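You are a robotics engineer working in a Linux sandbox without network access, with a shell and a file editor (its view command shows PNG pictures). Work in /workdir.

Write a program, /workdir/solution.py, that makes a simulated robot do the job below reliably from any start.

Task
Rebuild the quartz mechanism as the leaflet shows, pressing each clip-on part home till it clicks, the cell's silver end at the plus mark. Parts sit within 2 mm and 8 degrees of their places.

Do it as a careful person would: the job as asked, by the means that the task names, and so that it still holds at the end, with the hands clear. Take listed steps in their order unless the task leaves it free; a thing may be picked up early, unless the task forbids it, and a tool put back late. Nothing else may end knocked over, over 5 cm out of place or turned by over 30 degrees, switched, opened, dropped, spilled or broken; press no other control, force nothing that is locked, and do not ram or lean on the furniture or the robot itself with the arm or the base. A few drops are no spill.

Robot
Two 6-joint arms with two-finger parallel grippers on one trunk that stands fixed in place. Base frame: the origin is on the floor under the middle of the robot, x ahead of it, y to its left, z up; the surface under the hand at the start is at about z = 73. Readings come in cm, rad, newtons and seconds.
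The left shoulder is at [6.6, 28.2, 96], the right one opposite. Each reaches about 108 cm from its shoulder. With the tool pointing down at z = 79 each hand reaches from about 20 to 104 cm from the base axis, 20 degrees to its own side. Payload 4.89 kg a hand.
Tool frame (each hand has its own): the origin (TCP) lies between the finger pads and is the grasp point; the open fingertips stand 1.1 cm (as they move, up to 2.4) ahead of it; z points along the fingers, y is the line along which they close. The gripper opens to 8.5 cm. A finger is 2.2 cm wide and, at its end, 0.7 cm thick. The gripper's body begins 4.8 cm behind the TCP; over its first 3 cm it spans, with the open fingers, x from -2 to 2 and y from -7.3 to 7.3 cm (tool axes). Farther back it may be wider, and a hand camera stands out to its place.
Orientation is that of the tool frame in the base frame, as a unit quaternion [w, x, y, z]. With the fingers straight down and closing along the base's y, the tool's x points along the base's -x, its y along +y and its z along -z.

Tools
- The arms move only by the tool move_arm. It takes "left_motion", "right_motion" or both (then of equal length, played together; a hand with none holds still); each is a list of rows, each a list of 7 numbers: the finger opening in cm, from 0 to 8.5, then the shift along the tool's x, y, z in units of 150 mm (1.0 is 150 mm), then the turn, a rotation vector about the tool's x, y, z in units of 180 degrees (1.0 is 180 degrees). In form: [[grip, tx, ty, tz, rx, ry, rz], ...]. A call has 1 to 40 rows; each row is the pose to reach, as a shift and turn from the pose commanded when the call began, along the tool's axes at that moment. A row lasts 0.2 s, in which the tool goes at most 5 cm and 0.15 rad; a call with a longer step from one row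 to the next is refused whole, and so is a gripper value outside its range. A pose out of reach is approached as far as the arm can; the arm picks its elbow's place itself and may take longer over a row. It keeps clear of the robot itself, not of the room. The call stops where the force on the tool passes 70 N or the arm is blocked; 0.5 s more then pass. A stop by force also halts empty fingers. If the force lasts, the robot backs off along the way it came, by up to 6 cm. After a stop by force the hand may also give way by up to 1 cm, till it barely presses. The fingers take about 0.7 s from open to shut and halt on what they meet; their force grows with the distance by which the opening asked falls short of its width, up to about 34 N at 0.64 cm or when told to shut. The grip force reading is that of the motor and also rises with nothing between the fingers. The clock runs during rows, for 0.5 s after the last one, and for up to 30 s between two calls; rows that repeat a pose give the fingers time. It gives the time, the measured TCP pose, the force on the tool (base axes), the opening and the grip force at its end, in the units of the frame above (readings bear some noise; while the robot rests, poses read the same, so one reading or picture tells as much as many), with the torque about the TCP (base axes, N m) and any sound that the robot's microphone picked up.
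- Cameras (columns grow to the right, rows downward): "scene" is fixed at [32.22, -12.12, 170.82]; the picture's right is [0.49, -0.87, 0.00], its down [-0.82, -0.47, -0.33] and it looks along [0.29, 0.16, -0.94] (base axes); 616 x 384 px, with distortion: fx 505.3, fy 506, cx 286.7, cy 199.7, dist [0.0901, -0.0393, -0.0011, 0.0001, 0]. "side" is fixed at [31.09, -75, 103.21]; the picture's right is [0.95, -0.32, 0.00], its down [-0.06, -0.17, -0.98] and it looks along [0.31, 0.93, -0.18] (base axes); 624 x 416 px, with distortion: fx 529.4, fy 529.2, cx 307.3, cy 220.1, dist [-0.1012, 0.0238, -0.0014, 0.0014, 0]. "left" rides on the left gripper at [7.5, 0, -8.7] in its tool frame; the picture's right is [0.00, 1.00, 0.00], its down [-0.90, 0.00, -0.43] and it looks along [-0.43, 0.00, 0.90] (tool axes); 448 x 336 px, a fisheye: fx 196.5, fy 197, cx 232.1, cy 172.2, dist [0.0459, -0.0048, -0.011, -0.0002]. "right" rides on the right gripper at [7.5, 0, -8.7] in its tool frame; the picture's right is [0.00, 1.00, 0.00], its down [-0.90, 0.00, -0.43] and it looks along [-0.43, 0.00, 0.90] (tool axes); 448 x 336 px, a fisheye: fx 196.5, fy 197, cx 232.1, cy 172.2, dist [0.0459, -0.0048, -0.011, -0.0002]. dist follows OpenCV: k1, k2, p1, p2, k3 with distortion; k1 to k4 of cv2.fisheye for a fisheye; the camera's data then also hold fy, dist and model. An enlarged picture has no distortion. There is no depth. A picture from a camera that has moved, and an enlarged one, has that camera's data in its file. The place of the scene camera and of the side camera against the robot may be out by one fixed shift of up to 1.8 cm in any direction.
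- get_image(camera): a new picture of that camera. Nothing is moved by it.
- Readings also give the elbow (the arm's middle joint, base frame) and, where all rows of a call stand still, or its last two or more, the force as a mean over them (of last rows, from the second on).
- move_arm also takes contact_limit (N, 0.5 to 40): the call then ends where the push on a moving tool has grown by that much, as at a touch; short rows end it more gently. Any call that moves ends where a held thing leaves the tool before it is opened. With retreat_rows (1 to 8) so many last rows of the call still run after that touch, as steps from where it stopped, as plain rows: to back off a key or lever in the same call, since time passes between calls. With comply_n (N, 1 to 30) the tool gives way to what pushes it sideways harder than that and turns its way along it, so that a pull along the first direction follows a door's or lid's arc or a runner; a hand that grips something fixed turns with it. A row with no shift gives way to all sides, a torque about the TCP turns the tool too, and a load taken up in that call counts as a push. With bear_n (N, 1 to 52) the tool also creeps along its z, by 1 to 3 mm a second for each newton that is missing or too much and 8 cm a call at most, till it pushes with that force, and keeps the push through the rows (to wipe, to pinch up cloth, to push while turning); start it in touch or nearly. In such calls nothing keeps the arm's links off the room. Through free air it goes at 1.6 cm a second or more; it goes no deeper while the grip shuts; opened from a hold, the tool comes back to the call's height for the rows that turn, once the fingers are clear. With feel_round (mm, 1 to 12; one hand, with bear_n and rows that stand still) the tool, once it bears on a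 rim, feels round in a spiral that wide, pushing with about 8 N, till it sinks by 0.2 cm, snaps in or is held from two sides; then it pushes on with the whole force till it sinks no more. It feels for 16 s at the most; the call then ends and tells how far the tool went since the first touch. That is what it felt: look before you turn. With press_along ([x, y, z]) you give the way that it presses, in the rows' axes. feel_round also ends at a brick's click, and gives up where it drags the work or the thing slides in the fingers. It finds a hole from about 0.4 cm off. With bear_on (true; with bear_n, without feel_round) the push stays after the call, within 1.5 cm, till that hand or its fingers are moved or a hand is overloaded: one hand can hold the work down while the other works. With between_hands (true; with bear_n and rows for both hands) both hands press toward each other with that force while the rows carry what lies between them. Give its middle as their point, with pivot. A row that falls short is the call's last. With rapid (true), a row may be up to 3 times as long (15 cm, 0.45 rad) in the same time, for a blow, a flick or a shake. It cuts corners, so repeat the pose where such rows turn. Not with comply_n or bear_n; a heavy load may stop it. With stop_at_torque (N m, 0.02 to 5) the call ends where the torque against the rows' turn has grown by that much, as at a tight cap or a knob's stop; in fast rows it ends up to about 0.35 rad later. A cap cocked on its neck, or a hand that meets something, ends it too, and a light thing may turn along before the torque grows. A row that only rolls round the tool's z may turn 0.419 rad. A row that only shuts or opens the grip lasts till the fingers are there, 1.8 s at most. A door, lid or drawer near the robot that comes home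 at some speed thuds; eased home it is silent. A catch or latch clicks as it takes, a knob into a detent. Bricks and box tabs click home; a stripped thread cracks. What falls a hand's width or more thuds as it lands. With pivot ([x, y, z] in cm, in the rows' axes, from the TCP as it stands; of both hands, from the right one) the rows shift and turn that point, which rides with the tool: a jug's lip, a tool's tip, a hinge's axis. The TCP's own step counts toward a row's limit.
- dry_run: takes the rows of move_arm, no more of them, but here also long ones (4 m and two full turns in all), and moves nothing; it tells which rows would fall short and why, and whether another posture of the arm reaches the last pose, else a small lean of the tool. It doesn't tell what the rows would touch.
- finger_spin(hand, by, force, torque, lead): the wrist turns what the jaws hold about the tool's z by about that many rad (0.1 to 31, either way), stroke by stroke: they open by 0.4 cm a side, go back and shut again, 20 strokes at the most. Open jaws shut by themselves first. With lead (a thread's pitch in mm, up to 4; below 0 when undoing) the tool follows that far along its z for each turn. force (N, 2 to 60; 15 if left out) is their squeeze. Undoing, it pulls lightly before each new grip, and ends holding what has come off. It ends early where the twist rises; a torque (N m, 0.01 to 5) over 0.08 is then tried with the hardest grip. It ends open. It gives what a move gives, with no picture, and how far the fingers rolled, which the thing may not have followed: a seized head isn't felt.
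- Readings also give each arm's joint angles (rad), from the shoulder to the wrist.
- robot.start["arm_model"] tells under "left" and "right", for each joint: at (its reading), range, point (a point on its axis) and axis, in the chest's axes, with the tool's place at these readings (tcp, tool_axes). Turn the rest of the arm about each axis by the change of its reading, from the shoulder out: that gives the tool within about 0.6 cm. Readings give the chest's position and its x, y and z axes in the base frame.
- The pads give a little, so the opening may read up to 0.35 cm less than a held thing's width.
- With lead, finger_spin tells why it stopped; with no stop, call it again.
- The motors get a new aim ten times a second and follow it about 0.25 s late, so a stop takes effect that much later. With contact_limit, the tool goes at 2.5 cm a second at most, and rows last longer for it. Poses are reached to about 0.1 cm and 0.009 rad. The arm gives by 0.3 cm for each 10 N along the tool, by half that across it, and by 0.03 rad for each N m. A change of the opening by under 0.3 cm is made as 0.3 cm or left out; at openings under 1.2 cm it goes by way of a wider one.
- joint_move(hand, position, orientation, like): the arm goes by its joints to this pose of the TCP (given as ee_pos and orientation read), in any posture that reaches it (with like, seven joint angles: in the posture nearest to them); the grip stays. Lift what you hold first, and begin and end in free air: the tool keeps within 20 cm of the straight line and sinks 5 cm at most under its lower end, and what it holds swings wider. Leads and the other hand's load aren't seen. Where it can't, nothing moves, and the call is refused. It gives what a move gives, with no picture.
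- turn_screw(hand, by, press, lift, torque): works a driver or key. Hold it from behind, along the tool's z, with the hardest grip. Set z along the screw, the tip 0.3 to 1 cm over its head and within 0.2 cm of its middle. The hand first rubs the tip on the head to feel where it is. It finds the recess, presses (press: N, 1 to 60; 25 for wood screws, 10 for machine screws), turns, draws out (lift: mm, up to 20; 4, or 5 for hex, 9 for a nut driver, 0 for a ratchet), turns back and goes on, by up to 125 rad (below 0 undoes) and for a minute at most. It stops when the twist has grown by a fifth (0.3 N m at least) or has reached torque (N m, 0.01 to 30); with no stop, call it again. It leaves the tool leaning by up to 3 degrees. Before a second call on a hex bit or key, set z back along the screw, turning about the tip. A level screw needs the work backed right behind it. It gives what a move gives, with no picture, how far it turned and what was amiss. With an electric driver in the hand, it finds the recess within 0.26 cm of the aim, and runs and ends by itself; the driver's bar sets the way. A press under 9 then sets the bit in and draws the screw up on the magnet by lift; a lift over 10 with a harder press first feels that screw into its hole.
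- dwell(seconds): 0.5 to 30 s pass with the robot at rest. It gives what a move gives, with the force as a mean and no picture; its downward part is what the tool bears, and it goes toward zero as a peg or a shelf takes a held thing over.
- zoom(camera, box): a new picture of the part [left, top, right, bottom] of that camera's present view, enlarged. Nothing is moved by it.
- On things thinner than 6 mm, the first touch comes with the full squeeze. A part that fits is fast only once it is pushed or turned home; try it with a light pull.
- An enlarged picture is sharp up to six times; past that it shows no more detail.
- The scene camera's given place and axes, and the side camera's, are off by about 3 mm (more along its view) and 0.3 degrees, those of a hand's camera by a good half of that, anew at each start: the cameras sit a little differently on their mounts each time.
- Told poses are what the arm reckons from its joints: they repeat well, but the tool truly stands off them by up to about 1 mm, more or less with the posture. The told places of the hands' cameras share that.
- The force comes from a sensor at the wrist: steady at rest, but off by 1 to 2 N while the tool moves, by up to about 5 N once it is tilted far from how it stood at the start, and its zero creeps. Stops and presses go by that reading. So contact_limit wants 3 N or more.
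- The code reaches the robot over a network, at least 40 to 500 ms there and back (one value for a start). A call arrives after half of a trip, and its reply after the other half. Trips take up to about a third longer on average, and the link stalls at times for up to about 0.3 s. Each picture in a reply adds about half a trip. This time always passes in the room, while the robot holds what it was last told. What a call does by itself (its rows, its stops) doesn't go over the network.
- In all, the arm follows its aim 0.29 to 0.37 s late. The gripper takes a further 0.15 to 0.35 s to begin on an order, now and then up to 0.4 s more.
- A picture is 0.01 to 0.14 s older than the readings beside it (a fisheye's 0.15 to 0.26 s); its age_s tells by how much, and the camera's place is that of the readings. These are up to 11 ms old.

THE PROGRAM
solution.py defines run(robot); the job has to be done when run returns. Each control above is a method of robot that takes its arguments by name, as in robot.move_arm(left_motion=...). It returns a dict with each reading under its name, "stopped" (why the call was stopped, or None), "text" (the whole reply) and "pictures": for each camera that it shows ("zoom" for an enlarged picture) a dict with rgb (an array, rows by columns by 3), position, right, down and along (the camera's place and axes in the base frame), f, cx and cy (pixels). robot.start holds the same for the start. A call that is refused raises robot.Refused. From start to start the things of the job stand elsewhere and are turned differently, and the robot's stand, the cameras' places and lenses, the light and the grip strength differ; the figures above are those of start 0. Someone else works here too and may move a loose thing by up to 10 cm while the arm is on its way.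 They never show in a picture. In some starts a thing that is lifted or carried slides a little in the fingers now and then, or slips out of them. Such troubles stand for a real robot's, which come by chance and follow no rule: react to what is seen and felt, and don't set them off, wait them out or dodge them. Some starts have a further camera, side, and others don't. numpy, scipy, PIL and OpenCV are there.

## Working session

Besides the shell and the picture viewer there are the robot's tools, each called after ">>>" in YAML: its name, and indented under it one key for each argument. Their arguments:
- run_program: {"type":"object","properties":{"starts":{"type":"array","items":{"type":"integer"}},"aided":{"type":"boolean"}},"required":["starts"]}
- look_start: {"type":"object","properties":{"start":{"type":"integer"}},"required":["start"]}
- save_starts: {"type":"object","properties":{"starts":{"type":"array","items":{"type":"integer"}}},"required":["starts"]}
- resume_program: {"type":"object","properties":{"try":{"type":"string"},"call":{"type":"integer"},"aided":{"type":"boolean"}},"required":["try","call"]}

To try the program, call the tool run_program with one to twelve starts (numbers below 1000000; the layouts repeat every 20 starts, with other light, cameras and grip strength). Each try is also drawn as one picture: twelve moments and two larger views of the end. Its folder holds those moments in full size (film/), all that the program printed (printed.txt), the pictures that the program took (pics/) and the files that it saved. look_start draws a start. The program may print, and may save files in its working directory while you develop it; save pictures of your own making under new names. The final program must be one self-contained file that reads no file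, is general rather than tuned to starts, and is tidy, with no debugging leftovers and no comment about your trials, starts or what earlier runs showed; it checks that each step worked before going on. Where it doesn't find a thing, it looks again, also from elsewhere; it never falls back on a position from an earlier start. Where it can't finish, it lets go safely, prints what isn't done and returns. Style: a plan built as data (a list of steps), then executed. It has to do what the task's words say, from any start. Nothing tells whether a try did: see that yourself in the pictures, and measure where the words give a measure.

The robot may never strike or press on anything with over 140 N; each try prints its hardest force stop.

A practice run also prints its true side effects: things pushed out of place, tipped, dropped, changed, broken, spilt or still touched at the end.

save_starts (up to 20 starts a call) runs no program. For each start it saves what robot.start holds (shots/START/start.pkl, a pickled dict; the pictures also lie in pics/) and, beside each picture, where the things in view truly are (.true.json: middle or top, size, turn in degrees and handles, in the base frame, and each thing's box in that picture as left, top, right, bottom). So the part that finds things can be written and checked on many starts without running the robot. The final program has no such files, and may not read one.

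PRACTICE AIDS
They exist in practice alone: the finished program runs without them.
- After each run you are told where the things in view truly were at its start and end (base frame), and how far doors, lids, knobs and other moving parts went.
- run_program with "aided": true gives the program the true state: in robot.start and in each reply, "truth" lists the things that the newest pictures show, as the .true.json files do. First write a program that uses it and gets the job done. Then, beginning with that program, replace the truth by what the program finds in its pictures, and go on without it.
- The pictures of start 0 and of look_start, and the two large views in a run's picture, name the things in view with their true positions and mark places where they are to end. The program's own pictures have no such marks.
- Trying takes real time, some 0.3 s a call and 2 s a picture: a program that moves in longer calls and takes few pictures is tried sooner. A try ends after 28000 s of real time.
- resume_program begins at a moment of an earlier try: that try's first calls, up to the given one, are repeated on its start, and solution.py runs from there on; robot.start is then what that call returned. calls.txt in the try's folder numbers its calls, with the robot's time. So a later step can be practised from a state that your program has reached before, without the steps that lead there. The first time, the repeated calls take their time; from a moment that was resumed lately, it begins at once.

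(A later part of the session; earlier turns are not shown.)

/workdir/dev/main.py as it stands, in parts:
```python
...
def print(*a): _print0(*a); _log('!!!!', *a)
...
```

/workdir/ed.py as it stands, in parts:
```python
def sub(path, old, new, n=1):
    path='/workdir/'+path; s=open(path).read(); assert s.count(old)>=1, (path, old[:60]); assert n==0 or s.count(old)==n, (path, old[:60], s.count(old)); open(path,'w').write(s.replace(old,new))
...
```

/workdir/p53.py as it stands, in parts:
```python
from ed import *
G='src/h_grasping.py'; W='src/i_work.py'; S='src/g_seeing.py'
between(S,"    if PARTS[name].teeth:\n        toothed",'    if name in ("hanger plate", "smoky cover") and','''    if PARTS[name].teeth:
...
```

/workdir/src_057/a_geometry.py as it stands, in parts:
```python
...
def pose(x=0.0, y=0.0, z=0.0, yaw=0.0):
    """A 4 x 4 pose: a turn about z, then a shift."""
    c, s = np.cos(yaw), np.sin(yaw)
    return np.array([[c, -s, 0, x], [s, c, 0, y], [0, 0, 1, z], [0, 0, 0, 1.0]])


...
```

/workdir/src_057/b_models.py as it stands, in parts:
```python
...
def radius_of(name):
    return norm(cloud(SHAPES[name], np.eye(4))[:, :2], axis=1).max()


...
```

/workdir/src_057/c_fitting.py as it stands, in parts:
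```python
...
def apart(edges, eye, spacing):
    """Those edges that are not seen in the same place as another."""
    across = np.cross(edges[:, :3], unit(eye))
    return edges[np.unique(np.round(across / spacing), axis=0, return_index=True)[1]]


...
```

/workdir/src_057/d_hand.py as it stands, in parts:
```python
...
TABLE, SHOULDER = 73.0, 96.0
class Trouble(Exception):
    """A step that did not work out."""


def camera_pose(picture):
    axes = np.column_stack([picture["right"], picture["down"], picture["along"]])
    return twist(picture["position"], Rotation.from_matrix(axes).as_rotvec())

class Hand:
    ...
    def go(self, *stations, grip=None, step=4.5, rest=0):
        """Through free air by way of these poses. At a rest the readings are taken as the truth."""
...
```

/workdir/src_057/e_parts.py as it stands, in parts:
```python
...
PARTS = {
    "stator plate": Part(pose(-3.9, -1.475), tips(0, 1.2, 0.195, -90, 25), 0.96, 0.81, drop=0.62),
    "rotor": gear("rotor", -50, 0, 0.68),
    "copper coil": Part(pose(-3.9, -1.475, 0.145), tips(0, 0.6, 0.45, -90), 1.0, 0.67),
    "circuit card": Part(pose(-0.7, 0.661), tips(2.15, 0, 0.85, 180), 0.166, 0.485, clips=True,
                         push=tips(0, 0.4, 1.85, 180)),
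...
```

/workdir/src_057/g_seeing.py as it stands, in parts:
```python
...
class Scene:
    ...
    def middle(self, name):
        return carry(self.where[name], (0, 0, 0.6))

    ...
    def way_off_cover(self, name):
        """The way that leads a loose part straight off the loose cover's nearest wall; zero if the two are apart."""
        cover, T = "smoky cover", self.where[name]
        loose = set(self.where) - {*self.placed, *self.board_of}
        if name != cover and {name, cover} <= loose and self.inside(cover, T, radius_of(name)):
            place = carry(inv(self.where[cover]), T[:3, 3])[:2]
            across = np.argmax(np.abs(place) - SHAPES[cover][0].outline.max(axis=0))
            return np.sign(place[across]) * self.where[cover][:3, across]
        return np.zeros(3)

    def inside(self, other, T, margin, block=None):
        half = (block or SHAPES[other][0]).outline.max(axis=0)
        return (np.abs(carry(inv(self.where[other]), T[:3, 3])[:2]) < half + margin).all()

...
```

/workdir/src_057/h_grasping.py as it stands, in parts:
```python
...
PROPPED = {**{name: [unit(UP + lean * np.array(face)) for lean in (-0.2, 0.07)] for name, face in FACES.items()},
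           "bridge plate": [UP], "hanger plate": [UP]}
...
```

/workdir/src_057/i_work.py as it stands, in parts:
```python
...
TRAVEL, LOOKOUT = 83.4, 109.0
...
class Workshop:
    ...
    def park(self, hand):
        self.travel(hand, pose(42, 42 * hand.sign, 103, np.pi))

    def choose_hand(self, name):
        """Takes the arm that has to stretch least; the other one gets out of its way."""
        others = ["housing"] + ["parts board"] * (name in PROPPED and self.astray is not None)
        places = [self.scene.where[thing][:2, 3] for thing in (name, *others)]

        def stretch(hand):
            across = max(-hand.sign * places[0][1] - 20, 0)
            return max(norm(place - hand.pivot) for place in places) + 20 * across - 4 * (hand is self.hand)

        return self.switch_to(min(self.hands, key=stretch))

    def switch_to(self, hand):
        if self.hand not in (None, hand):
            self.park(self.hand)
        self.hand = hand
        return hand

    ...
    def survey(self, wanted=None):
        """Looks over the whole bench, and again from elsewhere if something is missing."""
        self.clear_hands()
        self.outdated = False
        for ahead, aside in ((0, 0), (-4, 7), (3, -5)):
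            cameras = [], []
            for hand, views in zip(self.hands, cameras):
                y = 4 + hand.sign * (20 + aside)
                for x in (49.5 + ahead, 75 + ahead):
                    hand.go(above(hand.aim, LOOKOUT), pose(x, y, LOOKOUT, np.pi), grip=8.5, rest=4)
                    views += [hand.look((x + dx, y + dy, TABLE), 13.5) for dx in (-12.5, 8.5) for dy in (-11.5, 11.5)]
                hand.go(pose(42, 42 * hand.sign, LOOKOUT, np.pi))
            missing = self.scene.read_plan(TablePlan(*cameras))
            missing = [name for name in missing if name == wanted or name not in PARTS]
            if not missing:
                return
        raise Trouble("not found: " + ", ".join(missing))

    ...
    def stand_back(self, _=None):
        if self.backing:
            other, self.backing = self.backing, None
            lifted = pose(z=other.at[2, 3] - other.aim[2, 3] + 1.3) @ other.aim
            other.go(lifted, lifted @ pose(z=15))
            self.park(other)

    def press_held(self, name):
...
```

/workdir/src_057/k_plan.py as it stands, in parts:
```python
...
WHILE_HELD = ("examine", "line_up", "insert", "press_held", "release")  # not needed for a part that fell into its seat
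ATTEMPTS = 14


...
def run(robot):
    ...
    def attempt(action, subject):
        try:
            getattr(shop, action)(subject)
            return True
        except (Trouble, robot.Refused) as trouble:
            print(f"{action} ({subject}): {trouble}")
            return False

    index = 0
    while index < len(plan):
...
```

```bash
cd /workdir && cat runs/0[2-5]*/printed.txt | grep -E "left the tool|is not in the fingers" | sed -E 's/^[a-z_]+ \(([^)]*)\).*/\1/' | sort | uniq -c | sort -rn | head -20; grep -h -i "red cell" runs/051*/log.txt runs/037*/log.txt| grep -E "LOCATE|SAMPLE|DROP" | cut -c1-200 | head -20; sed -n 1,60p dev/e5.py
```

```text
      8 gold contact
      8 circuit card
      4 white gear
      4 stator plate
      4 red gear
      4 blue gear
      3 yellow gear
      3 smoky cover
      2 rotor
      2 green gear
      2 ERR stator plate Trouble('stopped in row 3 (right hand): the held thing left the tool; the commanded pose is now the measured one')
      2 ERR hanger plate Trouble('stopped in row 3 (right hand): the held thing left the tool; the commanded pose is now the measured one')
      1 silver contact
      1 setting wheel
      1 red cell
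!!!! examine (red cell): DROPPED
   LOCATE red cell pics [838, 840, 842] around [39.8 -5.3 74.2] sup 0.9 share 1.0 at [39.92 -5.41 73.67] tilt 9 TRUE ([39.9, -5.4, 73.7], 10) 14s
!!!! examine (red cell): DROPPED
   LOCATE red cell pics [688, 690, 692] around [66.  10.1 74.2] sup 0.73 share 1.0 at [66.35 11.03 73.54] tilt 52 TRUE ([66.3, 11.0, 73.7], 146) 14s
!!!! examine (red cell): DROPPED
   LOCATE red cell pics [761, 763, 765] around [45.2  0.7 74.2] sup 0.94 share 1.0 at [45.27  0.75 73.67] tilt 13 TRUE ([45.3, 0.7, 73.7], 91) 16s
!!!! examine (red cell): DROPPED
   LOCATE red cell pics [757, 759, 761] around [62.9  5.4 74.2] sup 0.85 share 1.0 at [63.11  5.39 73.55] tilt 9 TRUE ([63.1, 5.4, 73.7], 15) 14s
SAMPLE {'name': 'red cell', 'centre': [56.9, 6.8, 73.9], 'size': [5.0, 1.4, 1.4], 'yaw': 119.0, 'tilt': 45, 'foot_top_z': [72.8, 74.9], 'lost': [64.8, 6.6, 83.4], 'views': [193, 195, 197]}
SAMPLE {'name': 'red cell', 'centre': [43.9, -2.2, 73.7], 'size': [5.0, 1.4, 1.4], 'yaw': -64.0, 'tilt': 34, 'foot_top_z': [72.7, 74.7], 'lost': [50.6, 4.2, 83.4], 'views': [185, 187, 189]}
SAMPLE {'name': 'red cell', 'centre': [68.6, -11.0, 74.0], 'size': [5.0, 1.4, 1.4], 'yaw': -105.0, 'tilt': 165, 'foot_top_z': [72.8, 75.2], 'lost': [69.7, -3.5, 83.4], 'views': [189, 191, 193]}
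SAMPLE {'name': 'red cell', 'centre': [48.2, 10.2, 73.8], 'size': [5.0, 1.4, 1.4], 'yaw': -110.0, 'tilt': 135, 'foot_top_z': [72.7, 74.9], 'lost': [55.8, 13.7, 83.4], 'views': [176, 178, 180]}
SAMPLE {'name': 'red cell', 'centre': [70.8, -3.8, 75.2], 'size': [5.0, 1.4, 1.4], 'yaw': 60.0, 'tilt': 121, 'foot_top_z': [73.7, 76.8], 'lost': [74.8, 1.8, 83.3], 'views': [190, 192, 194]}
SAMPLE {'name': 'red cell', 'centre': [56.4, -6.7, 73.7], 'size': [5.0, 1.4, 1.4], 'yaw': 133.0, 'tilt': 47, 'foot_top_z': [72.7, 74.7], 'lost': [54.7, 1.6, 83.3], 'views': [190, 192, 194]}
SAMPLE {'name': 'red cell', 'centre': [58.4, -3.4, 73.7], 'size': [5.0, 1.4, 1.4], 'yaw': -36.0, 'tilt': 10, 'foot_top_z': [72.9, 74.6], 'lost': [64.8, 6.6, 83.4], 'views': [194, 196, 198]}
SAMPLE {'name': 'red cell', 'centre': [76.2, -5.0, 74.1], 'size': [5.0, 1.4, 1.4], 'yaw': -62.0, 'tilt': 23, 'foot_top_z': [72.8, 75.5], 'lost': [71.8, 1.4, 83.4], 'views': [179, 181, 183]}
SAMPLE {'name': 'red cell', 'centre': [66.1, -2.5, 73.7], 'size': [5.0, 1.4, 1.4], 'yaw': 47.0, 'tilt': 85, 'foot_top_z': [72.9, 74.5], 'lost': [64.7, 6.6, 83.4], 'views': [192, 194, 196]}
# every chosen part is let fall once on its way; a part that is given up is skipped
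import random as _random
_rnd, _todo = _random.Random(), []
_travel0 = Workshop.travel
def _travel(self, h, goal, **o):
    step = _sys._getframe(1).f_code.co_name; name = _sys._getframe(1).f_locals.get('name')
    if step in ('examine', 'line_up') and name in _todo and (step == 'line_up' or _rnd.random() < .6):
        _todo.remove(name); width = self.grasp.width
        h.go(above(h.aim, TRAVEL)); rows = h.line(h.aim, above(goal, TRAVEL), 2.0); k = max(int(_rnd.uniform(.15, 1) * len(rows)) - 2, 0); rows = rows[:k + 5]; rows += rows[-1:] * 3
        steps = [untwist(UPRIGHT @ inv(h.aim) @ T @ UPRIGHT) for T in rows]
        rep = h.robot.move_arm(**{h.side + '_motion': [[float(v) for v in (0 if i < k else min(width + .6, 8.5), *s[:3] / 15, *s[3:] / np.pi)] for i, s in enumerate(steps)]})
        h.read(rep); h.aim = h.at if rep['stopped'] else rows[-1]; h.grip = min(width + .6, 8.5)
        raise Trouble('DROPPED')
    return _travel0(self, h, goal, **o)
Workshop.travel = _travel
_began = {}
def _late(name): return _time.time() - _began.setdefault(name, _time.time()) > CAP
_track0 = Workshop.track_down
def _track(self, name):
    if _late(name): raise Trouble('TOO LONG')
    return _track0(self, name)
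Workshop.track_down = _track
def _run0(robot):
    _rnd.seed(int(abs(sum(robot.start['pictures']['scene']['position'])) * 1000) + SEED); _todo.extend(DROPS or _rnd.sample(list(PARTS), COUNT))
    shop, plan, failures, index = Workshop(robot), make_plan(), Counter(), 0
    plan = [s for s in plan if not ONLY or s.subject in ONLY or s.subject not in PARTS]
    def attempt(action, subject):
        try: getattr(shop, action)(subject); return True
        except (Trouble, robot.Refused) as trouble: _log('!!!!', f"{action} ({subject}): {trouble}"); return False
        except Exception: _log('!!!! CRASH', _tb.format_exc()); failures[subject] += 2; return False
    while index < len(plan):
        action, subject = plan[index]
        if action == 'take' and (subject == LAST or _time.time() - _T0 > TOTAL): break
        if action in WHILE_HELD and shop.held is None or attempt(action, subject): index += 1; continue
        failures[subject] += 1; attempt('recover', subject); subjects = [s.subject for s in plan]
        if failures[subject] >= 6 + (DROPS or []).count(subject) - 1 or _late(subject):
            attempt('put_back', subject); print('GAVE UP', subject); shop.astray = shop.held = None; shop.failed, shop.spots, shop.misses, shop.laid = [], [], 0, None; shop.scene.board_of.pop(subject, None)
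            index = len(plan) - subjects[::-1].index(subject)
        else: index = subjects.index(subject)
    attempt('clear_hands', None)
SEED, COUNT, LAST, DROPS, ONLY, CAP, TOTAL = 0, 16, None, None, None, 420, 2100
```

```bash
cd /workdir && L=runs/057_start135/log.txt; grep -B4 -A6 "take (bridge plate)" $L | cut -c1-150; python3 - <<'E'
from ed import sub
w='src/i_work.py'
sub('src/g_seeing.py','''        """The way that leads a loose part straight off the loose cover's nearest wall; zero if the two are apart."""
        cover, T = "smoky cover", self.where[name]
        loose = set(self.where) - {*self.placed, *self.board_of}
        if name != cover and {name, cover} <= loose and self.inside(cover, T, radius_of(name)):
''','''        """The way that leads a part straight off the loose cover's wall, if it hangs on that; else zero."""
        cover, T = "smoky cover", self.where[name]
        loose = set(self.where) & set(PARTS) - {*self.placed, *self.board_of}
        if (name != cover and {name, cover} <= loose and T[2, 3] > TABLE + 1.3 and T[2, 2] > 0.99
                and self.inside(cover, T, radius_of(name)) and not self.inside(cover, T, -0.5)):
''')
sub(w,'''        others = ["housing"] + ["parts board"] * (name in PROPPED and self.astray is not None)
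''','''        if self.astray is None and self.scene.way_off_cover(name).any():
            to_cover = self.scene.middle("smoky cover") - self.scene.middle(name)
            return self.switch_to(min(self.hands, key=lambda hand: hand.sign * to_cover[1]))
        others = ["housing"] + ["parts board"] * (name in PROPPED and self.astray is not None)
''')
sub(w,'''        """Takes the arm that has to stretch least; the other one gets out of its way."""
''','''        """Takes the arm that has to stretch least, unless that is needed to hold the cover."""
''')
sub(w,'''    def switch_to(self, hand):
        if self.hand not in''','''    def switch_to(self, hand):
        """The other arm gets out of its way."""
        self.stand_back()
        if self.hand not in''')
sub(w,'''        if self.backing:
            other, self.backing = self.backing, None
            lifted = pose(z=other.at[2, 3] - other.aim[2, 3] + 1.3) @ other.aim
            other.go(lifted, lifted @ pose(z=15))
            self.park(other)
''','''        other = self.backing
        if other:
            if other.at[2, 3] < TRAVEL:
                lifted = pose(z=other.at[2, 3] - other.aim[2, 3] + 1.3) @ other.aim
                other.go(lifted, lifted @ pose(z=15))
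            self.park(other)
            self.backing = None
''')
sub(w,'''        raise Trouble("not found: " + ", ".join(missing))''','''        raise Missing("not found: " + ", ".join(missing))''')
sub('src/d_hand.py','''    """A step that did not work out."""
''','''    """A step that did not work out."""


class Missing(Trouble):
    """A thing is nowhere to be seen on the bench."""
''')
k='src/k_plan.py'
sub(k,'''            print(f"{action} ({subject}): {trouble}")
            return False
''','''            print(f"{action} ({subject}): {trouble}")
            failures[subject] += 4 if isinstance(trouble, Missing) else 1
            return False
''')
sub(k,'''        failures[subject] += 1
        attempt("recover", subject)
        if failures[subject] == ATTEMPTS:
''','''        if not attempt("recover", subject):
            attempt("recover", subject)
        if failures[subject] >= PATIENCE:
''')
sub(k,'ATTEMPTS = 14\n','PATIENCE = 16  # so much trouble is borne with one subject\n')
E
python3 build.py main; cat src/k_plan.py
```

```text
   fit754 red gear is_seated pic[327] sup 0.92 at [51.524  0.484 75.412] yaw -86.9 d [-0.01  0.   -0.01] r [-0.1 -0.1  0.4]
== take bridge plate c327 t556 rss 329 real 583
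 c328 t560 l n12 g8.50  -> [41.93, 41.94, 103.06] gap 8.49 F [0.7, 1.0, -0.7] stops so far: 1, the hardest at 70 N
 c329 t562 r n10 g8.50  -> [56.47, -6.96, 108.87] gap 8.52 F [0.44, -0.84, 0.05] stops so far: 1, the hardest at 70 N
!!!! take (bridge plate): the right arm fell short
== recover bridge plate c329 t562 
 c330 t564 r n4 g8.50  -> [56.54, -6.92, 109.88] gap 8.52 F [0.3, -0.3, -0.1] stops so far: 1, the hardest at 70 N
== take bridge plate c330 t564 rss 329 real 586
 c331 t566 r n5 g8.50  -> [56.69, -4.87, 109.02] gap 8.52 F [0.46, -0.24, -0.3] stops so far: 1, the hardest at 70 N
 c333 t568 r n10 g8.50  -> [58.09, -13.09, 80.55] gap 8.52 F [0.73, -0.27, -0.08] stops so far: 1, the hardest at 70 N
   fit755 bridge plate measure pic[334] sup 0.92 at [ 59.317 -12.484  74.824] yaw -88.3 d [ 0.01  0.02 -0.04] r [-0.  -0.  -0.3]
2427 lines
# ---------------------------------------------------------------- the plan

Step = namedtuple("Step", "action subject")
WHILE_HELD = ("examine", "line_up", "insert", "press_held", "release")  # not needed for a part that fell into its seat
PATIENCE = 16  # so much trouble is borne with one subject


def make_plan():
    """The steps in order. After trouble, work goes back to the first step with the same subject."""
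    plan = [Step("check_cameras", "cameras"), Step("survey", "bench"), Step("locate_housing", "bench")]
    for name, part in PARTS.items():
        actions = [("take", True), ("examine", True), ("line_up", True), ("insert", True), ("back_up", part.backed),
                   ("press_held", part.clips), ("release", True), ("press_home", part.clips),
                   ("stand_back", part.backed), ("inspect", True)]
        plan += [Step(action, name) for action, needed in actions if needed]
    return plan + [Step("clear_hands", "hands")]


def run(robot):
    shop, plan, failures = Workshop(robot), make_plan(), Counter()

    def attempt(action, subject):
        try:
            getattr(shop, action)(subject)
            return True
        except (Trouble, robot.Refused) as trouble:
            print(f"{action} ({subject}): {trouble}")
            failures[subject] += 4 if isinstance(trouble, Missing) else 1
            return False

    index = 0
    while index < len(plan):
        action, subject = plan[index]
        if action in WHILE_HELD and shop.held is None or attempt(action, subject):
            index += 1
            continue
        if not attempt("recover", subject):
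            attempt("recover", subject)
        if failures[subject] >= PATIENCE:
            attempt("put_back", subject)
            attempt("clear_hands", subject)
            break
        index = [step.subject for step in plan].index(subject)
    left = [name for name in PARTS if name not in shop.scene.placed]
    print("Not fitted: " + ", ".join(left) if left else "The mechanism is rebuilt.")
```

```bash
cd /workdir && grep -h -A30 "CRASH" runs/05*/log.txt | grep -E "Error" | sort | uniq -c; cp -r src src_058
```

```text
(no output)
```

>>> run_program:
  starts: [135,11,12,17,23,28,43,61,63,83,87,99]

```text
start 135: the program ran to its end; ended at 768 s after 485 calls; force stops 0; side effects: none; picture: runs/058_start135/film.png
truly, at the start (base frame, cm): stator plate middle [60.1, -20.8, 75.0], turned -88.0 degrees; copper coil middle [53.3, -10.9, 75.5], turned -88.0 degrees; rotor middle [41.8, -1.7, 73.9], turned 161.0 degrees; white gear middle [36.3, 4.7, 75.7], turned -86.0 degrees; yellow gear middle [37.2, 28.8, 73.7], turned 81.0 degrees; blue gear middle [58.5, 28.0, 75.5], turned -116.0 degrees; red gear middle [53.7, 18.1, 75.4], turned -116.0 degrees; green gear middle [51.1, 25.5, 75.4], turned -116.0 degrees; circuit card middle [53.3, -16.1, 74.9], turned -88.0 degrees; bridge plate middle [59.4, -13.1, 75.0], turned -88.0 degrees; gold contact middle [53.7, -21.7, 74.9], turned -88.0 degrees; silver contact middle [53.8, -26.0, 74.9], turned -88.0 degrees; smoky cover middle [39.6, 9.1, 74.1], turned 97.0 degrees; setting wheel middle [51.3, -31.9, 73.6], turned 78.0 degrees; hanger plate middle [59.9, -25.9, 75.0], turned -88.0 degrees; red cell middle [49.0, -23.8, 74.7], turned 59.0 degrees
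truly, at the end (base frame, cm): stator plate middle [52.5, 5.9, 74.6], turned -89.0 degrees; copper coil middle [52.5, 6.7, 75.2], turned -89.0 degrees; rotor middle [51.5, 5.5, 75.4], turned 162.0 degrees; white gear middle [52.7, 4.5, 75.6], turned -120.0 degrees; yellow gear middle [51.7, 3.1, 75.7], turned 120.0 degrees; blue gear middle [52.8, 1.8, 75.8], turned -89.0 degrees; red gear middle [51.4, 0.5, 75.9], turned -78.0 degrees; green gear middle [53.7, -0.1, 75.9], turned 177.0 degrees; circuit card middle [54.5, 3.5, 75.5], turned -90.0 degrees; bridge plate middle [52.0, 2.2, 76.6], turned -91.0 degrees; gold contact middle [57.4, 0.1, 75.4], turned -90.0 degrees; silver contact middle [57.4, 5.5, 75.4], turned -90.0 degrees; smoky cover middle [52.2, 2.8, 76.0], turned -90.0 degrees; setting wheel middle [53.7, -0.1, 77.7], turned 77.0 degrees; hanger plate middle [60.4, 2.8, 74.6], turned -90.0 degrees; red cell middle [57.4, 2.8, 75.8], turned -90.0 degrees
take (white gear): the white gear is caught on the cover
examine (red cell): stopped in row 25 (right hand): the held thing left the tool; the commanded pose is now the measured one
The mechanism is rebuilt.
sim time 768.2 cpu 66

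start 11: the program ran to its end; ended at 751 s after 444 calls; force stops 0; side effects: none; picture: runs/058_start11/film.png
truly, at the start (base frame, cm): stator plate middle [58.4, -20.4, 75.0], turned -84.0 degrees; copper coil middle [50.8, -11.0, 75.5], turned -84.0 degrees; rotor middle [51.1, 37.9, 73.9], turned 31.0 degrees; white gear middle [62.4, 7.4, 73.8], turned 96.0 degrees; yellow gear middle [38.1, 11.7, 73.7], turned 144.0 degrees; blue gear middle [44.1, 32.0, 75.5], turned -65.0 degrees; red gear middle [48.7, 22.0, 75.4], turned -65.0 degrees; green gear middle [41.3, 24.7, 75.4], turned -65.0 degrees; circuit card middle [51.2, -16.2, 74.9], turned -84.0 degrees; bridge plate middle [57.0, -12.8, 75.0], turned -84.0 degrees; gold contact middle [52.1, -21.8, 74.9], turned -84.0 degrees; silver contact middle [52.5, -26.1, 74.9], turned -84.0 degrees; smoky cover middle [64.2, 29.8, 74.1], turned -106.0 degrees; setting wheel middle [42.9, -0.9, 73.6], turned 70.0 degrees; hanger plate middle [58.6, -25.5, 75.0], turned -84.0 degrees; red cell middle [34.8, -19.0, 73.7], turned -19.0 degrees
truly, at the end (base frame, cm): stator plate middle [52.5, 6.0, 74.6], turned -90.0 degrees; copper coil middle [52.5, 6.7, 75.2], turned -90.0 degrees; rotor middle [51.5, 5.5, 75.4], turned 61.0 degrees; white gear middle [52.7, 4.5, 75.6], turned 75.0 degrees; yellow gear middle [51.7, 3.1, 75.7], turned -156.0 degrees; blue gear middle [52.8, 1.8, 75.8], turned -35.0 degrees; red gear middle [51.4, 0.5, 75.9], turned -28.0 degrees; green gear middle [53.7, -0.1, 75.9], turned -130.0 degrees; circuit card middle [54.5, 3.5, 75.5], turned -90.0 degrees; bridge plate middle [52.0, 2.2, 76.6], turned -90.0 degrees; gold contact middle [57.4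, 0.1, 75.4], turned -90.0 degrees; silver contact middle [57.4, 5.4, 75.4], turned -90.0 degrees; smoky cover middle [52.2, 2.8, 76.0], turned -90.0 degrees; setting wheel middle [53.7, -0.1, 77.7], turned 39.0 degrees; hanger plate middle [60.4, 2.8, 74.6], turned -90.0 degrees; red cell middle [57.4, 2.8, 75.8], turned -90.0 degrees
examine (smoky cover): stopped in row 6 (left hand): the held thing left the tool; the commanded pose is now the measured one
The mechanism is rebuilt.
sim time 751.0 cpu 56

start 12: the program ran to its end; ended at 831 s after 439 calls; force stops 0; side effects: none; picture: runs/058_start12/film.png
truly, at the start (base frame, cm): stator plate middle [68.0, -21.5, 75.0], turned -83.0 degrees; copper coil middle [60.4, -12.2, 75.5], turned -83.0 degrees; rotor middle [59.9, 38.3, 73.9], turned 68.0 degrees; white gear middle [46.0, 13.7, 73.8], turned 24.0 degrees; yellow gear middle [55.3, 35.5, 73.7], turned -117.0 degrees; blue gear middle [62.0, 24.9, 75.5], turned -97.0 degrees; red gear middle [60.8, 13.9, 75.4], turned -97.0 degrees; green gear middle [55.8, 20.1, 75.4], turned -97.0 degrees; circuit card middle [60.8, -17.4, 74.9], turned -83.0 degrees; bridge plate middle [66.6, -13.9, 75.0], turned -83.0 degrees; gold contact middle [61.7, -23.0, 74.9], turned -83.0 degrees; silver contact middle [62.2, -27.2, 74.9], turned -83.0 degrees; smoky cover middle [45.1, -14.2, 74.1], turned 64.0 degrees; setting wheel middle [79.8, -21.3, 73.6], turned 111.0 degrees; hanger plate middle [68.2, -26.6, 75.0], turned -83.0 degrees; red cell middle [53.8, -11.2, 74.7], turned -119.0 degrees
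truly, at the end (base frame, cm): stator plate middle [62.5, 6.0, 74.6], turned -89.0 degrees; copper coil middle [62.5, 6.6, 75.2], turned -90.0 degrees; rotor middle [61.5, 5.5, 75.4], turned 111.0 degrees; white gear middle [62.7, 4.5, 75.6], turned -60.0 degrees; yellow gear middle [61.7, 3.0, 75.7], turned -87.0 degrees; blue gear middle [62.8, 1.8, 75.8], turned -56.0 degrees; red gear middle [61.4, 0.5, 75.9], turned -56.0 degrees; green gear middle [63.7, -0.1, 75.9], turned -154.0 degrees; circuit card middle [64.5, 3.5, 75.5], turned -90.0 degrees; bridge plate middle [62.0, 2.2, 76.6], turned -90.0 degrees; gold contact middle [67.4, 0.1, 75.4], turned -90.0 degrees; silver contact middle [67.4, 5.4, 75.4], turned -90.0 degrees; smoky cover middle [62.2, 2.8, 76.0], turned -90.0 degrees; setting wheel middle [63.7, -0.1, 77.7], turned 102.0 degrees; hanger plate middle [70.4, 2.8, 74.6], turned -91.0 degrees; red cell middle [67.4, 2.8, 75.8], turned -90.0 degrees
The mechanism is rebuilt.
sim time 830.7 cpu 43

start 17: the program ran to its end; ended at 719 s after 455 calls; force stops 0; side effects: none; picture: runs/058_start17/film.png
truly, at the start (base frame, cm): stator plate middle [56.0, -30.6, 75.0], turned -90.0 degrees; copper coil middle [49.6, -20.4, 75.5], turned -90.0 degrees; rotor middle [32.8, -3.9, 73.9], turned -74.0 degrees; white gear middle [61.3, 14.0, 73.8], turned 153.0 degrees; yellow gear middle [38.9, 21.5, 73.7], turned 131.0 degrees; blue gear middle [46.6, 14.6, 75.5], turned -90.0 degrees; red gear middle [46.6, 3.6, 75.4], turned -90.0 degrees; green gear middle [41.0, 9.1, 75.4], turned -90.0 degrees; circuit card middle [49.4, -25.6, 74.9], turned -90.0 degrees; bridge plate middle [55.6, -22.8, 75.0], turned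 -90.0 degrees; gold contact middle [49.6, -31.3, 74.9], turned -90.0 degrees; silver contact middle [49.6, -35.5, 74.9], turned -90.0 degrees; smoky cover middle [38.2, -8.7, 74.1], turned -120.0 degrees; setting wheel middle [61.2, -20.2, 73.6], turned -121.0 degrees; hanger plate middle [55.7, -35.6, 75.0], turned -90.0 degrees; red cell middle [36.0, -26.9, 73.7], turned 28.0 degrees
truly, at the end (base frame, cm): stator plate middle [52.5, -4.1, 74.6], turned -90.0 degrees; copper coil middle [52.5, -3.4, 75.2], turned -90.0 degrees; rotor middle [51.5, -4.6, 75.4], turned -75.0 degrees; white gear middle [52.7, -5.6, 75.6], turned 124.0 degrees; yellow gear middle [51.7, -7.0, 75.7], turned -177.0 degrees; blue gear middle [52.8, -8.3, 75.8], turned -30.0 degrees; red gear middle [51.5, -9.5, 75.9], turned -94.0 degrees; green gear middle [53.7, -10.2, 75.9], turned 163.0 degrees; circuit card middle [54.5, -6.6, 75.5], turned -90.0 degrees; bridge plate middle [52.0, -7.9, 76.6], turned -91.0 degrees; gold contact middle [57.4, -9.9, 75.4], turned -90.0 degrees; silver contact middle [57.4, -4.6, 75.4], turned -90.0 degrees; smoky cover middle [52.2, -7.3, 76.0], turned -90.0 degrees; setting wheel middle [53.7, -10.2, 77.7], turned -131.0 degrees; hanger plate middle [60.4, -7.3, 74.6], turned -90.0 degrees; red cell middle [57.4, -7.3, 75.8], turned -90.0 degrees
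take (blue gear): the blue gear is not in the fingers
The mechanism is rebuilt.
sim time 718.6 cpu 50

start 23: the program ran to its end; ended at 1271 s after 581 calls; force stops 0; side effects: none; picture: runs/058_start23/film.png
truly, at the start (base frame, cm): stator plate middle [71.8, -19.5, 75.0], turned -101.0 degrees; copper coil middle [67.4, -8.3, 75.5], turned -101.0 degrees; rotor middle [53.1, 20.8, 73.9], turned 33.0 degrees; white gear middle [74.7, 2.7, 73.8], turned -53.0 degrees; yellow gear middle [68.2, 26.7, 73.7], turned 118.0 degrees; blue gear middle [62.4, 28.8, 75.5], turned -90.0 degrees; red gear middle [62.4, 17.8, 75.4], turned -90.0 degrees; green gear middle [56.8, 23.3, 75.4], turned -90.0 degrees; circuit card middle [66.2, -13.4, 74.9], turned -101.0 degrees; bridge plate middle [72.8, -11.8, 75.0], turned -101.0 degrees; gold contact middle [65.4, -19.0, 74.9], turned -101.0 degrees; silver contact middle [64.6, -23.2, 74.9], turned -101.0 degrees; smoky cover middle [47.7, -10.4, 74.1], turned 177.0 degrees; setting wheel middle [44.5, 9.7, 73.6], turned -17.0 degrees; hanger plate middle [70.6, -24.4, 75.0], turned -101.0 degrees; red cell middle [61.9, -27.5, 74.3], turned 91.0 degrees
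truly, at the end (base frame, cm): stator plate middle [62.6, 5.9, 74.6], turned -90.0 degrees; copper coil middle [62.6, 6.7, 75.2], turned -90.0 degrees; rotor middle [61.5, 5.5, 75.4], turned 82.0 degrees; white gear middle [62.7, 4.5, 75.6], turned -110.0 degrees; yellow gear middle [61.7, 3.0, 75.7], turned 153.0 degrees; blue gear middle [62.8, 1.8, 75.8], turned -60.0 degrees; red gear middle [61.5, 0.5, 75.9], turned -42.0 degrees; green gear middle [63.7, -0.1, 75.9], turned -147.0 degrees; circuit card middle [64.5, 3.5, 75.5], turned -90.0 degrees; bridge plate middle [62.0, 2.2, 76.6], turned -90.0 degrees; gold contact middle [67.4, 0.1, 75.4], turned -90.0 degrees; silver contact middle [67.4, 5.4, 75.4], turned -90.0 degrees; smoky cover middle [62.2, 2.8, 76.0], turned -90.0 degrees; setting wheel middle [63.7, -0.1, 77.7], turned -57.0 degrees; hanger plate middle [70.4, 2.8, 74.6], turned -90.0 degrees; red cell middle [67.4, 2.8, 75.8], turned -90.0 degrees
examine (circuit card): stopped in row 9 (right hand): the held thing left the tool; the commanded pose is now the measured one
line_up (silver contact): stopped in row 7 (right hand): the held thing left the tool; the commanded pose is now the measured one
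The mechanism is rebuilt.
sim time 1270.7 cpu 223

start 28: the program ran to its end; ended at 882 s after 492 calls; force stops 0; side effects: none; picture: runs/058_start28/film.png
truly, at the start (base frame, cm): stator plate middle [67.3, -17.0, 75.0], turned -85.0 degrees; copper coil middle [59.9, -7.5, 75.5], turned -85.0 degrees; rotor middle [54.4, 1.4, 73.9], turned 51.0 degrees; white gear middle [50.9, 33.9, 73.8], turned 176.0 degrees; yellow gear middle [43.5, 4.3, 73.7], turned -105.0 degrees; blue gear middle [68.3, 30.9, 75.5], turned -102.0 degrees; red gear middle [66.0, 20.1, 75.4], turned -102.0 degrees; green gear middle [61.7, 26.7, 75.4], turned -102.0 degrees; circuit card middle [60.2, -12.7, 74.9], turned -85.0 degrees; bridge plate middle [66.1, -9.4, 75.0], turned -85.0 degrees; gold contact middle [61.0, -18.3, 74.9], turned -85.0 degrees; silver contact middle [61.4, -22.6, 74.9], turned -85.0 degrees; smoky cover middle [45.3, -21.5, 74.1], turned 66.0 degrees; setting wheel middle [74.7, -3.9, 73.6], turned 23.0 degrees; hanger plate middle [67.4, -22.1, 75.0], turned -85.0 degrees; red cell middle [55.0, -16.9, 74.7], turned 76.0 degrees
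truly, at the end (base frame, cm): stator plate middle [62.6, 11.0, 74.6], turned -90.0 degrees; copper coil middle [62.6, 11.6, 75.2], turned -90.0 degrees; rotor middle [61.6, 10.4, 75.4], turned 103.0 degrees; white gear middle [62.8, 9.4, 75.6], turned 132.0 degrees; yellow gear middle [61.8, 8.0, 75.7], turned -32.0 degrees; blue gear middle [62.8, 6.7, 75.8], turned -75.0 degrees; red gear middle [61.5, 5.5, 75.9], turned -90.0 degrees; green gear middle [63.8, 4.8, 75.9], turned -177.0 degrees; circuit card middle [64.6, 8.4, 75.5], turned -90.0 degrees; bridge plate middle [62.0, 7.1, 76.6], turned -90.0 degrees; gold contact middle [67.4, 5.1, 75.4], turned -90.0 degrees; silver contact middle [67.4, 10.4, 75.4], turned -91.0 degrees; smoky cover middle [62.3, 7.7, 76.0], turned -90.0 degrees; setting wheel middle [63.7, 4.8, 77.7], turned -26.0 degrees; hanger plate middle [70.5, 7.7, 74.6], turned -90.0 degrees; red cell middle [67.4, 7.7, 75.8], turned -90.0 degrees
examine (red gear): stopped in row 5 (left hand): the held thing left the tool; the commanded pose is now the measured one
examine (silver contact): stopped in row 5 (right hand): the held thing left the tool; the commanded pose is now the measured one
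The mechanism is rebuilt.
sim time 882.2 cpu 109

start 43: the program ran to its end; ended at 759 s after 452 calls; force stops 0; side effects: none; picture: runs/058_start43/film.png
truly, at the start (base frame, cm): stator plate middle [71.8, -19.5, 75.0], turned -101.0 degrees; copper coil middle [67.4, -8.4, 75.5], turned -101.0 degrees; rotor middle [53.1, 20.8, 73.9], turned 33.0 degrees; white gear middle [74.7, 2.7, 73.8], turned -53.0 degrees; yellow gear middle [68.2, 26.7, 73.7], turned 118.0 degrees; blue gear middle [62.4, 28.8, 75.5], turned -90.0 degrees; red gear middle [62.4, 17.8, 75.4], turned -90.0 degrees; green gear middle [56.8, 23.3, 75.4], turned -90.0 degrees; circuit card middle [66.2, -13.4, 74.9], turned -101.0 degrees; bridge plate middle [72.8, -11.8, 75.0], turned -101.0 degrees; gold contact middle [65.4, -19.0, 74.9], turned -101.0 degrees; silver contact middle [64.6, -23.2, 74.9], turned -101.0 degrees; smoky cover middle [47.7, -10.4, 74.1], turned 177.0 degrees; setting wheel middle [44.5, 9.7, 73.6], turned -17.0 degrees; hanger plate middle [70.6, -24.4, 75.0], turned -101.0 degrees; red cell middle [61.9, -27.5, 74.3], turned 91.0 degrees
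truly, at the end (base frame, cm): stator plate middle [62.5, 5.9, 74.6], turned -90.0 degrees; copper coil middle [62.5, 6.6, 75.2], turned -90.0 degrees; rotor middle [61.5, 5.4, 75.4], turned 173.0 degrees; white gear middle [62.7, 4.4, 75.6], turned -109.0 degrees; yellow gear middle [61.7, 3.0, 75.7], turned 157.0 degrees; blue gear middle [62.7, 1.8, 75.8], turned -60.0 degrees; red gear middle [61.5, 0.4, 75.9], turned -49.0 degrees; green gear middle [63.7, -0.1, 75.9], turned -146.0 degrees; circuit card middle [64.5, 3.4, 75.5], turned -90.0 degrees; bridge plate middle [62.0, 2.1, 76.6], turned -90.0 degrees; gold contact middle [67.4, 0.1, 75.4], turned -90.0 degrees; silver contact middle [67.4, 5.4, 75.4], turned -90.0 degrees; smoky cover middle [62.2, 2.7, 76.0], turned -90.0 degrees; setting wheel middle [63.7, -0.2, 77.7], turned -57.0 degrees; hanger plate middle [70.4, 2.7, 74.6], turned -90.0 degrees; red cell middle [67.4, 2.7, 75.8], turned -90.0 degrees
examine (rotor): stopped in row 14 (left hand): the held thing left the tool; the commanded pose is now the measured one
The mechanism is rebuilt.
sim time 758.7 cpu 49

start 61: the program ran to its end; ended at 830 s after 429 calls; force stops 0; side effects: none; picture: runs/058_start61/film.png
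truly, at the start (base frame, cm): stator plate middle [59.0, -20.4, 75.0], turned -83.0 degrees; copper coil middle [51.4, -11.0, 75.5], turned -83.0 degrees; rotor middle [34.6, -2.2, 73.9], turned 129.0 degrees; white gear middle [38.4, 17.0, 73.8], turned 54.0 degrees; yellow gear middle [58.3, 18.9, 73.7], turned 177.0 degrees; blue gear middle [52.4, 28.8, 75.5], turned -90.0 degrees; red gear middle [52.4, 17.8, 75.4], turned -90.0 degrees; green gear middle [46.8, 23.3, 75.4], turned -90.0 degrees; circuit card middle [51.8, -16.2, 74.9], turned -83.0 degrees; bridge plate middle [57.6, -12.7, 75.0], turned -83.0 degrees; gold contact middle [52.7, -21.8, 74.9], turned -83.0 degrees; silver contact middle [53.2, -26.1, 74.9], turned -83.0 degrees; smoky cover middle [42.3, 37.5, 74.1], turned 173.0 degrees; setting wheel middle [36.7, -26.9, 73.6], turned -72.0 degrees; hanger plate middle [59.2, -25.4, 75.0], turned -83.0 degrees; red cell middle [35.7, -10.0, 73.7], turned -31.0 degrees
truly, at the end (base frame, cm): stator plate middle [52.5, 5.9, 74.6], turned -90.0 degrees; copper coil middle [52.5, 6.6, 75.2], turned -91.0 degrees; rotor middle [51.5, 5.4, 75.4], turned 128.0 degrees; white gear middle [52.7, 4.4, 75.6], turned 30.0 degrees; yellow gear middle [51.7, 3.0, 75.7], turned -127.0 degrees; blue gear middle [52.8, 1.7, 75.8], turned -90.0 degrees; red gear middle [51.4, 0.4, 75.9], turned -50.0 degrees; green gear middle [53.7, -0.2, 75.9], turned -150.0 degrees; circuit card middle [54.5, 3.4, 75.5], turned -90.0 degrees; bridge plate middle [52.0, 2.1, 76.6], turned -91.0 degrees; gold contact middle [57.4, 0.1, 75.4], turned -90.0 degrees; silver contact middle [57.4, 5.4, 75.4], turned -90.0 degrees; smoky cover middle [52.2, 2.7, 76.0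], turned -90.0 degrees; setting wheel middle [53.7, -0.2, 77.7], turned -72.0 degrees; hanger plate middle [60.4, 2.7, 74.6], turned -89.0 degrees; red cell middle [57.4, 2.7, 75.8], turned -90.0 degrees
The mechanism is rebuilt.
sim time 830.3 cpu 42

start 63: the program ran to its end; ended at 1346 s after 587 calls; force stops 0; side effects: none; picture: runs/058_start63/film.png
truly, at the start (base frame, cm): stator plate middle [71.8, -19.5, 75.0], turned -101.0 degrees; copper coil middle [67.4, -8.4, 75.5], turned -101.0 degrees; rotor middle [53.1, 20.8, 73.9], turned 33.0 degrees; white gear middle [74.7, 2.7, 73.8], turned -53.0 degrees; yellow gear middle [68.2, 26.7, 73.7], turned 118.0 degrees; blue gear middle [62.4, 28.8, 75.5], turned -90.0 degrees; red gear middle [62.4, 17.8, 75.4], turned -90.0 degrees; green gear middle [56.8, 23.3, 75.4], turned -90.0 degrees; circuit card middle [66.2, -13.4, 74.9], turned -101.0 degrees; bridge plate middle [72.8, -11.8, 75.0], turned -101.0 degrees; gold contact middle [65.4, -19.0, 74.9], turned -101.0 degrees; silver contact middle [64.6, -23.2, 74.9], turned -101.0 degrees; smoky cover middle [47.7, -10.4, 74.1], turned 177.0 degrees; setting wheel middle [44.5, 9.7, 73.6], turned -17.0 degrees; hanger plate middle [70.6, -24.4, 75.0], turned -101.0 degrees; red cell middle [61.9, -27.5, 74.3], turned 91.0 degrees
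truly, at the end (base frame, cm): stator plate middle [62.6, 6.0, 74.6], turned -90.0 degrees; copper coil middle [62.5, 6.7, 75.2], turned -90.0 degrees; rotor middle [61.5, 5.5, 75.4], turned -71.0 degrees; white gear middle [62.7, 4.5, 75.6], turned -108.0 degrees; yellow gear middle [61.7, 3.1, 75.7], turned 155.0 degrees; blue gear middle [62.8, 1.8, 75.8], turned -60.0 degrees; red gear middle [61.5, 0.5, 75.9], turned -48.0 degrees; green gear middle [63.7, -0.1, 75.9], turned -150.0 degrees; circuit card middle [64.5, 3.5, 75.5], turned -89.0 degrees; bridge plate middle [62.0, 2.2, 76.6], turned -90.0 degrees; gold contact middle [67.4, 0.1, 75.4], turned -90.0 degrees; silver contact middle [67.4, 5.4, 75.4], turned -90.0 degrees; smoky cover middle [62.2, 2.8, 76.0], turned -90.0 degrees; setting wheel middle [63.7, -0.1, 77.7], turned -56.0 degrees; hanger plate middle [70.4, 2.8, 74.6], turned -90.0 degrees; red cell middle [67.4, 2.8, 75.8], turned -90.0 degrees
examine (rotor): stopped in row 14 (left hand): the held thing left the tool; the commanded pose is now the measured one
examine (copper coil): stopped in row 6 (right hand): the held thing left the tool; the commanded pose is now the measured one
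take (copper coil): stopped in row 10 (right hand): the held thing left the tool; the commanded pose is now the measured one
take (circuit card): stopped in row 3 (right hand): the held thing left the tool; the commanded pose is now the measured one
The mechanism is rebuilt.
sim time 1346.1 cpu 170

start 83: the program ran to its end; ended at 1264 s after 608 calls; force stops 0; side effects: none; picture: runs/058_start83/film.png
truly, at the start (base frame, cm): stator plate middle [71.8, -19.5, 75.0], turned -101.0 degrees; copper coil middle [67.4, -8.4, 75.5], turned -101.0 degrees; rotor middle [53.1, 20.8, 73.9], turned 33.0 degrees; white gear middle [74.7, 2.7, 73.8], turned -53.0 degrees; yellow gear middle [68.2, 26.7, 73.7], turned 118.0 degrees; blue gear middle [62.4, 28.8, 75.5], turned -90.0 degrees; red gear middle [62.4, 17.8, 75.4], turned -90.0 degrees; green gear middle [56.8, 23.3, 75.4], turned -90.0 degrees; circuit card middle [66.2, -13.4, 74.9], turned -101.0 degrees; bridge plate middle [72.8, -11.8, 75.0], turned -101.0 degrees; gold contact middle [65.4, -19.0, 74.9], turned -101.0 degrees; silver contact middle [64.6, -23.2, 74.9], turned -101.0 degrees; smoky cover middle [47.7, -10.4, 74.1], turned 177.0 degrees; setting wheel middle [44.5, 9.7, 73.6], turned -17.0 degrees; hanger plate middle [70.6, -24.4, 75.0], turned -101.0 degrees; red cell middle [61.9, -27.5, 74.3], turned 91.0 degrees
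truly, at the end (base frame, cm): stator plate middle [62.5, 5.9, 74.6], turned -90.0 degrees; copper coil middle [62.5, 6.6, 75.2], turned -91.0 degrees; rotor middle [61.5, 5.4, 75.4], turned 61.0 degrees; white gear middle [62.7, 4.4, 75.6], turned 137.0 degrees; yellow gear middle [61.7, 3.0, 75.7], turned 155.0 degrees; blue gear middle [62.8, 1.7, 75.8], turned -60.0 degrees; red gear middle [61.4, 0.5, 75.9], turned -50.0 degrees; green gear middle [63.7, -0.2, 75.9], turned -148.0 degrees; circuit card middle [64.5, 3.4, 75.5], turned -90.0 degrees; bridge plate middle [62.0, 2.1, 76.6], turned -90.0 degrees; gold contact middle [67.4, 0.1, 75.4], turned -91.0 degrees; silver contact middle [67.4, 5.4, 75.4], turned -90.0 degrees; smoky cover middle [62.2, 2.7, 76.0], turned -90.0 degrees; setting wheel middle [63.7, -0.2, 77.7], turned -57.0 degrees; hanger plate middle [70.4, 2.7, 74.6], turned -90.0 degrees; red cell middle [67.4, 2.7, 75.8], turned -90.0 degrees
line_up (circuit card): stopped in row 6 (right hand): the held thing left the tool; the commanded pose is now the measured one
take (circuit card): the fingers missed the circuit card
take (circuit card): the circuit card was not lifted
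examine (white gear): stopped in row 18 (right hand): the held thing left the tool; the commanded pose is now the measured one
examine (gold contact): stopped in row 4 (right hand): the held thing left the tool; the commanded pose is now the measured one
examine (red cell): stopped in row 14 (right hand): the held thing left the tool; the commanded pose is now the measured one
The mechanism is rebuilt.
sim time 1263.6 cpu 276

start 87: the program ran to its end; ended at 999 s after 575 calls; force stops 0; side effects: none; picture: runs/058_start87/film.png
truly, at the start (base frame, cm): stator plate middle [73.3, -19.3, 75.0], turned -102.0 degrees; copper coil middle [69.2, -8.1, 75.5], turned -102.0 degrees; rotor middle [65.9, 0.1, 73.9], turned -76.0 degrees; white gear middle [72.7, 34.1, 73.8], turned 29.0 degrees; yellow gear middle [83.3, 13.5, 73.7], turned 100.0 degrees; blue gear middle [72.4, 28.8, 75.5], turned -90.0 degrees; red gear middle [72.4, 17.8, 75.4], turned -90.0 degrees; green gear middle [66.8, 23.3, 75.4], turned -90.0 degrees; circuit card middle [67.8, -13.1, 74.9], turned -102.0 degrees; bridge plate middle [74.5, -11.7, 75.0], turned -102.0 degrees; gold contact middle [66.9, -18.6, 74.9], turned -102.0 degrees; silver contact middle [65.9, -22.8, 74.9], turned -102.0 degrees; smoky cover middle [60.4, 7.1, 74.1], turned 17.0 degrees; setting wheel middle [55.0, -27.7, 73.6], turned -27.0 degrees; hanger plate middle [71.9, -24.2, 75.0], turned -102.0 degrees; red cell middle [70.2, -30.4, 73.7], turned -46.0 degrees
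truly, at the end (base frame, cm): stator plate middle [72.7, 5.9, 74.6], turned -90.0 degrees; copper coil middle [72.6, 6.7, 75.2], turned -90.0 degrees; rotor middle [71.6, 5.4, 75.4], turned -72.0 degrees; white gear middle [72.8, 4.4, 75.6], turned -13.0 degrees; yellow gear middle [71.8, 3.0, 75.7], turned 148.0 degrees; blue gear middle [72.8, 1.7, 75.8], turned -60.0 degrees; red gear middle [71.5, 0.4, 75.9], turned -48.0 degrees; green gear middle [73.8, -0.2, 75.9], turned -160.0 degrees; circuit card middle [74.6, 3.4, 75.5], turned -90.0 degrees; bridge plate middle [72.0, 2.1, 76.6], turned -91.0 degrees; gold contact middle [77.4, 0.1, 75.4], turned -90.0 degrees; silver contact middle [77.4, 5.4, 75.4], turned -90.0 degrees; smoky cover middle [58.3, 5.0, 74.1], turned -90.0 degrees; setting wheel middle [55.0, -27.7, 73.6], turned -27.0 degrees; hanger plate middle [71.9, -24.2, 75.0], turned -102.0 degrees; red cell middle [70.2, -30.4, 73.7], turned -46.0 degrees
line_up (smoky cover): stopped in row 6 (right hand): the held thing left the tool; the commanded pose is now the measured one
line_up (smoky cover): the way down is blocked for the smoky cover
line_up (smoky cover): the way down is blocked for the smoky cover
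line_up (smoky cover): the way down is blocked for the smoky cover
take (smoky cover): the fingers missed the smoky cover
line_up (smoky cover): the way down is blocked for the smoky cover
line_up (smoky cover): the way down is blocked for the smoky cover
line_up (smoky cover): the way down is blocked for the smoky cover
line_up (smoky cover): the way down is blocked for the smoky cover
line_up (smoky cover): the way down is blocked for the smoky cover
line_up (smoky cover): the way down is blocked for the smoky cover
line_up (smoky cover): the way down is blocked for the smoky cover
line_up (smoky cover): the way down is blocked for the smoky cover
line_up (smoky cover): the way down is blocked for the smoky cover
line_up (smoky cover): the way down is blocked for the smoky cover
line_up (smoky cover): the way down is blocked for the smoky cover
Not fitted: smoky cover, hanger plate, setting wheel, red cell
sim time 999.0 cpu 147

start 99: the program ran to its end; ended at 933 s after 480 calls; force stops 0; side effects: none; picture: runs/058_start99/film.png
truly, at the start (base frame, cm): stator plate middle [60.6, -17.2, 75.0], turned -101.0 degrees; copper coil middle [56.3, -6.0, 75.5], turned -101.0 degrees; rotor middle [37.6, 18.5, 73.9], turned 31.0 degrees; white gear middle [65.0, 37.7, 73.8], turned 148.0 degrees; yellow gear middle [47.0, 29.4, 73.7], turned -86.0 degrees; blue gear middle [68.3, 30.0, 75.5], turned -103.0 degrees; red gear middle [65.9, 19.3, 75.4], turned -103.0 degrees; green gear middle [61.7, 25.9, 75.4], turned -103.0 degrees; circuit card middle [55.0, -11.1, 74.9], turned -101.0 degrees; bridge plate middle [61.6, -9.5, 75.0], turned -101.0 degrees; gold contact middle [54.1, -16.6, 74.9], turned -101.0 degrees; silver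 contact middle [53.3, -20.8, 74.9], turned -101.0 degrees; smoky cover middle [44.2, 17.6, 74.1], turned 101.0 degrees; setting wheel middle [38.6, -2.7, 73.6], turned 2.0 degrees; hanger plate middle [59.2, -22.1, 75.0], turned -101.0 degrees; red cell middle [46.5, -18.3, 74.7], turned 109.0 degrees
truly, at the end (base frame, cm): stator plate middle [57.5, 10.9, 74.6], turned -89.0 degrees; copper coil middle [57.5, 11.7, 75.2], turned -90.0 degrees; rotor middle [56.5, 10.5, 75.4], turned 102.0 degrees; white gear middle [57.7, 9.5, 75.6], turned 98.0 degrees; yellow gear middle [56.7, 8.0, 75.7], turned -40.0 degrees; blue gear middle [57.8, 6.8, 75.8], turned -76.0 degrees; red gear middle [56.5, 5.5, 75.9], turned -64.0 degrees; green gear middle [58.7, 4.9, 75.9], turned -180.0 degrees; circuit card middle [59.5, 8.5, 75.5], turned -90.0 degrees; bridge plate middle [57.0, 7.2, 76.6], turned -90.0 degrees; gold contact middle [62.4, 5.1, 75.4], turned -90.0 degrees; silver contact middle [62.4, 10.4, 75.4], turned -90.0 degrees; smoky cover middle [57.2, 7.8, 76.0], turned -90.0 degrees; setting wheel middle [58.7, 4.9, 77.7], turned 42.0 degrees; hanger plate middle [65.4, 7.8, 74.6], turned -90.0 degrees; red cell middle [62.4, 7.8, 75.8], turned -90.0 degrees
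examine (silver contact): stopped in row 7 (right hand): the held thing left the tool; the commanded pose is now the measured one
The mechanism is rebuilt.
sim time 933.0 cpu 125
```

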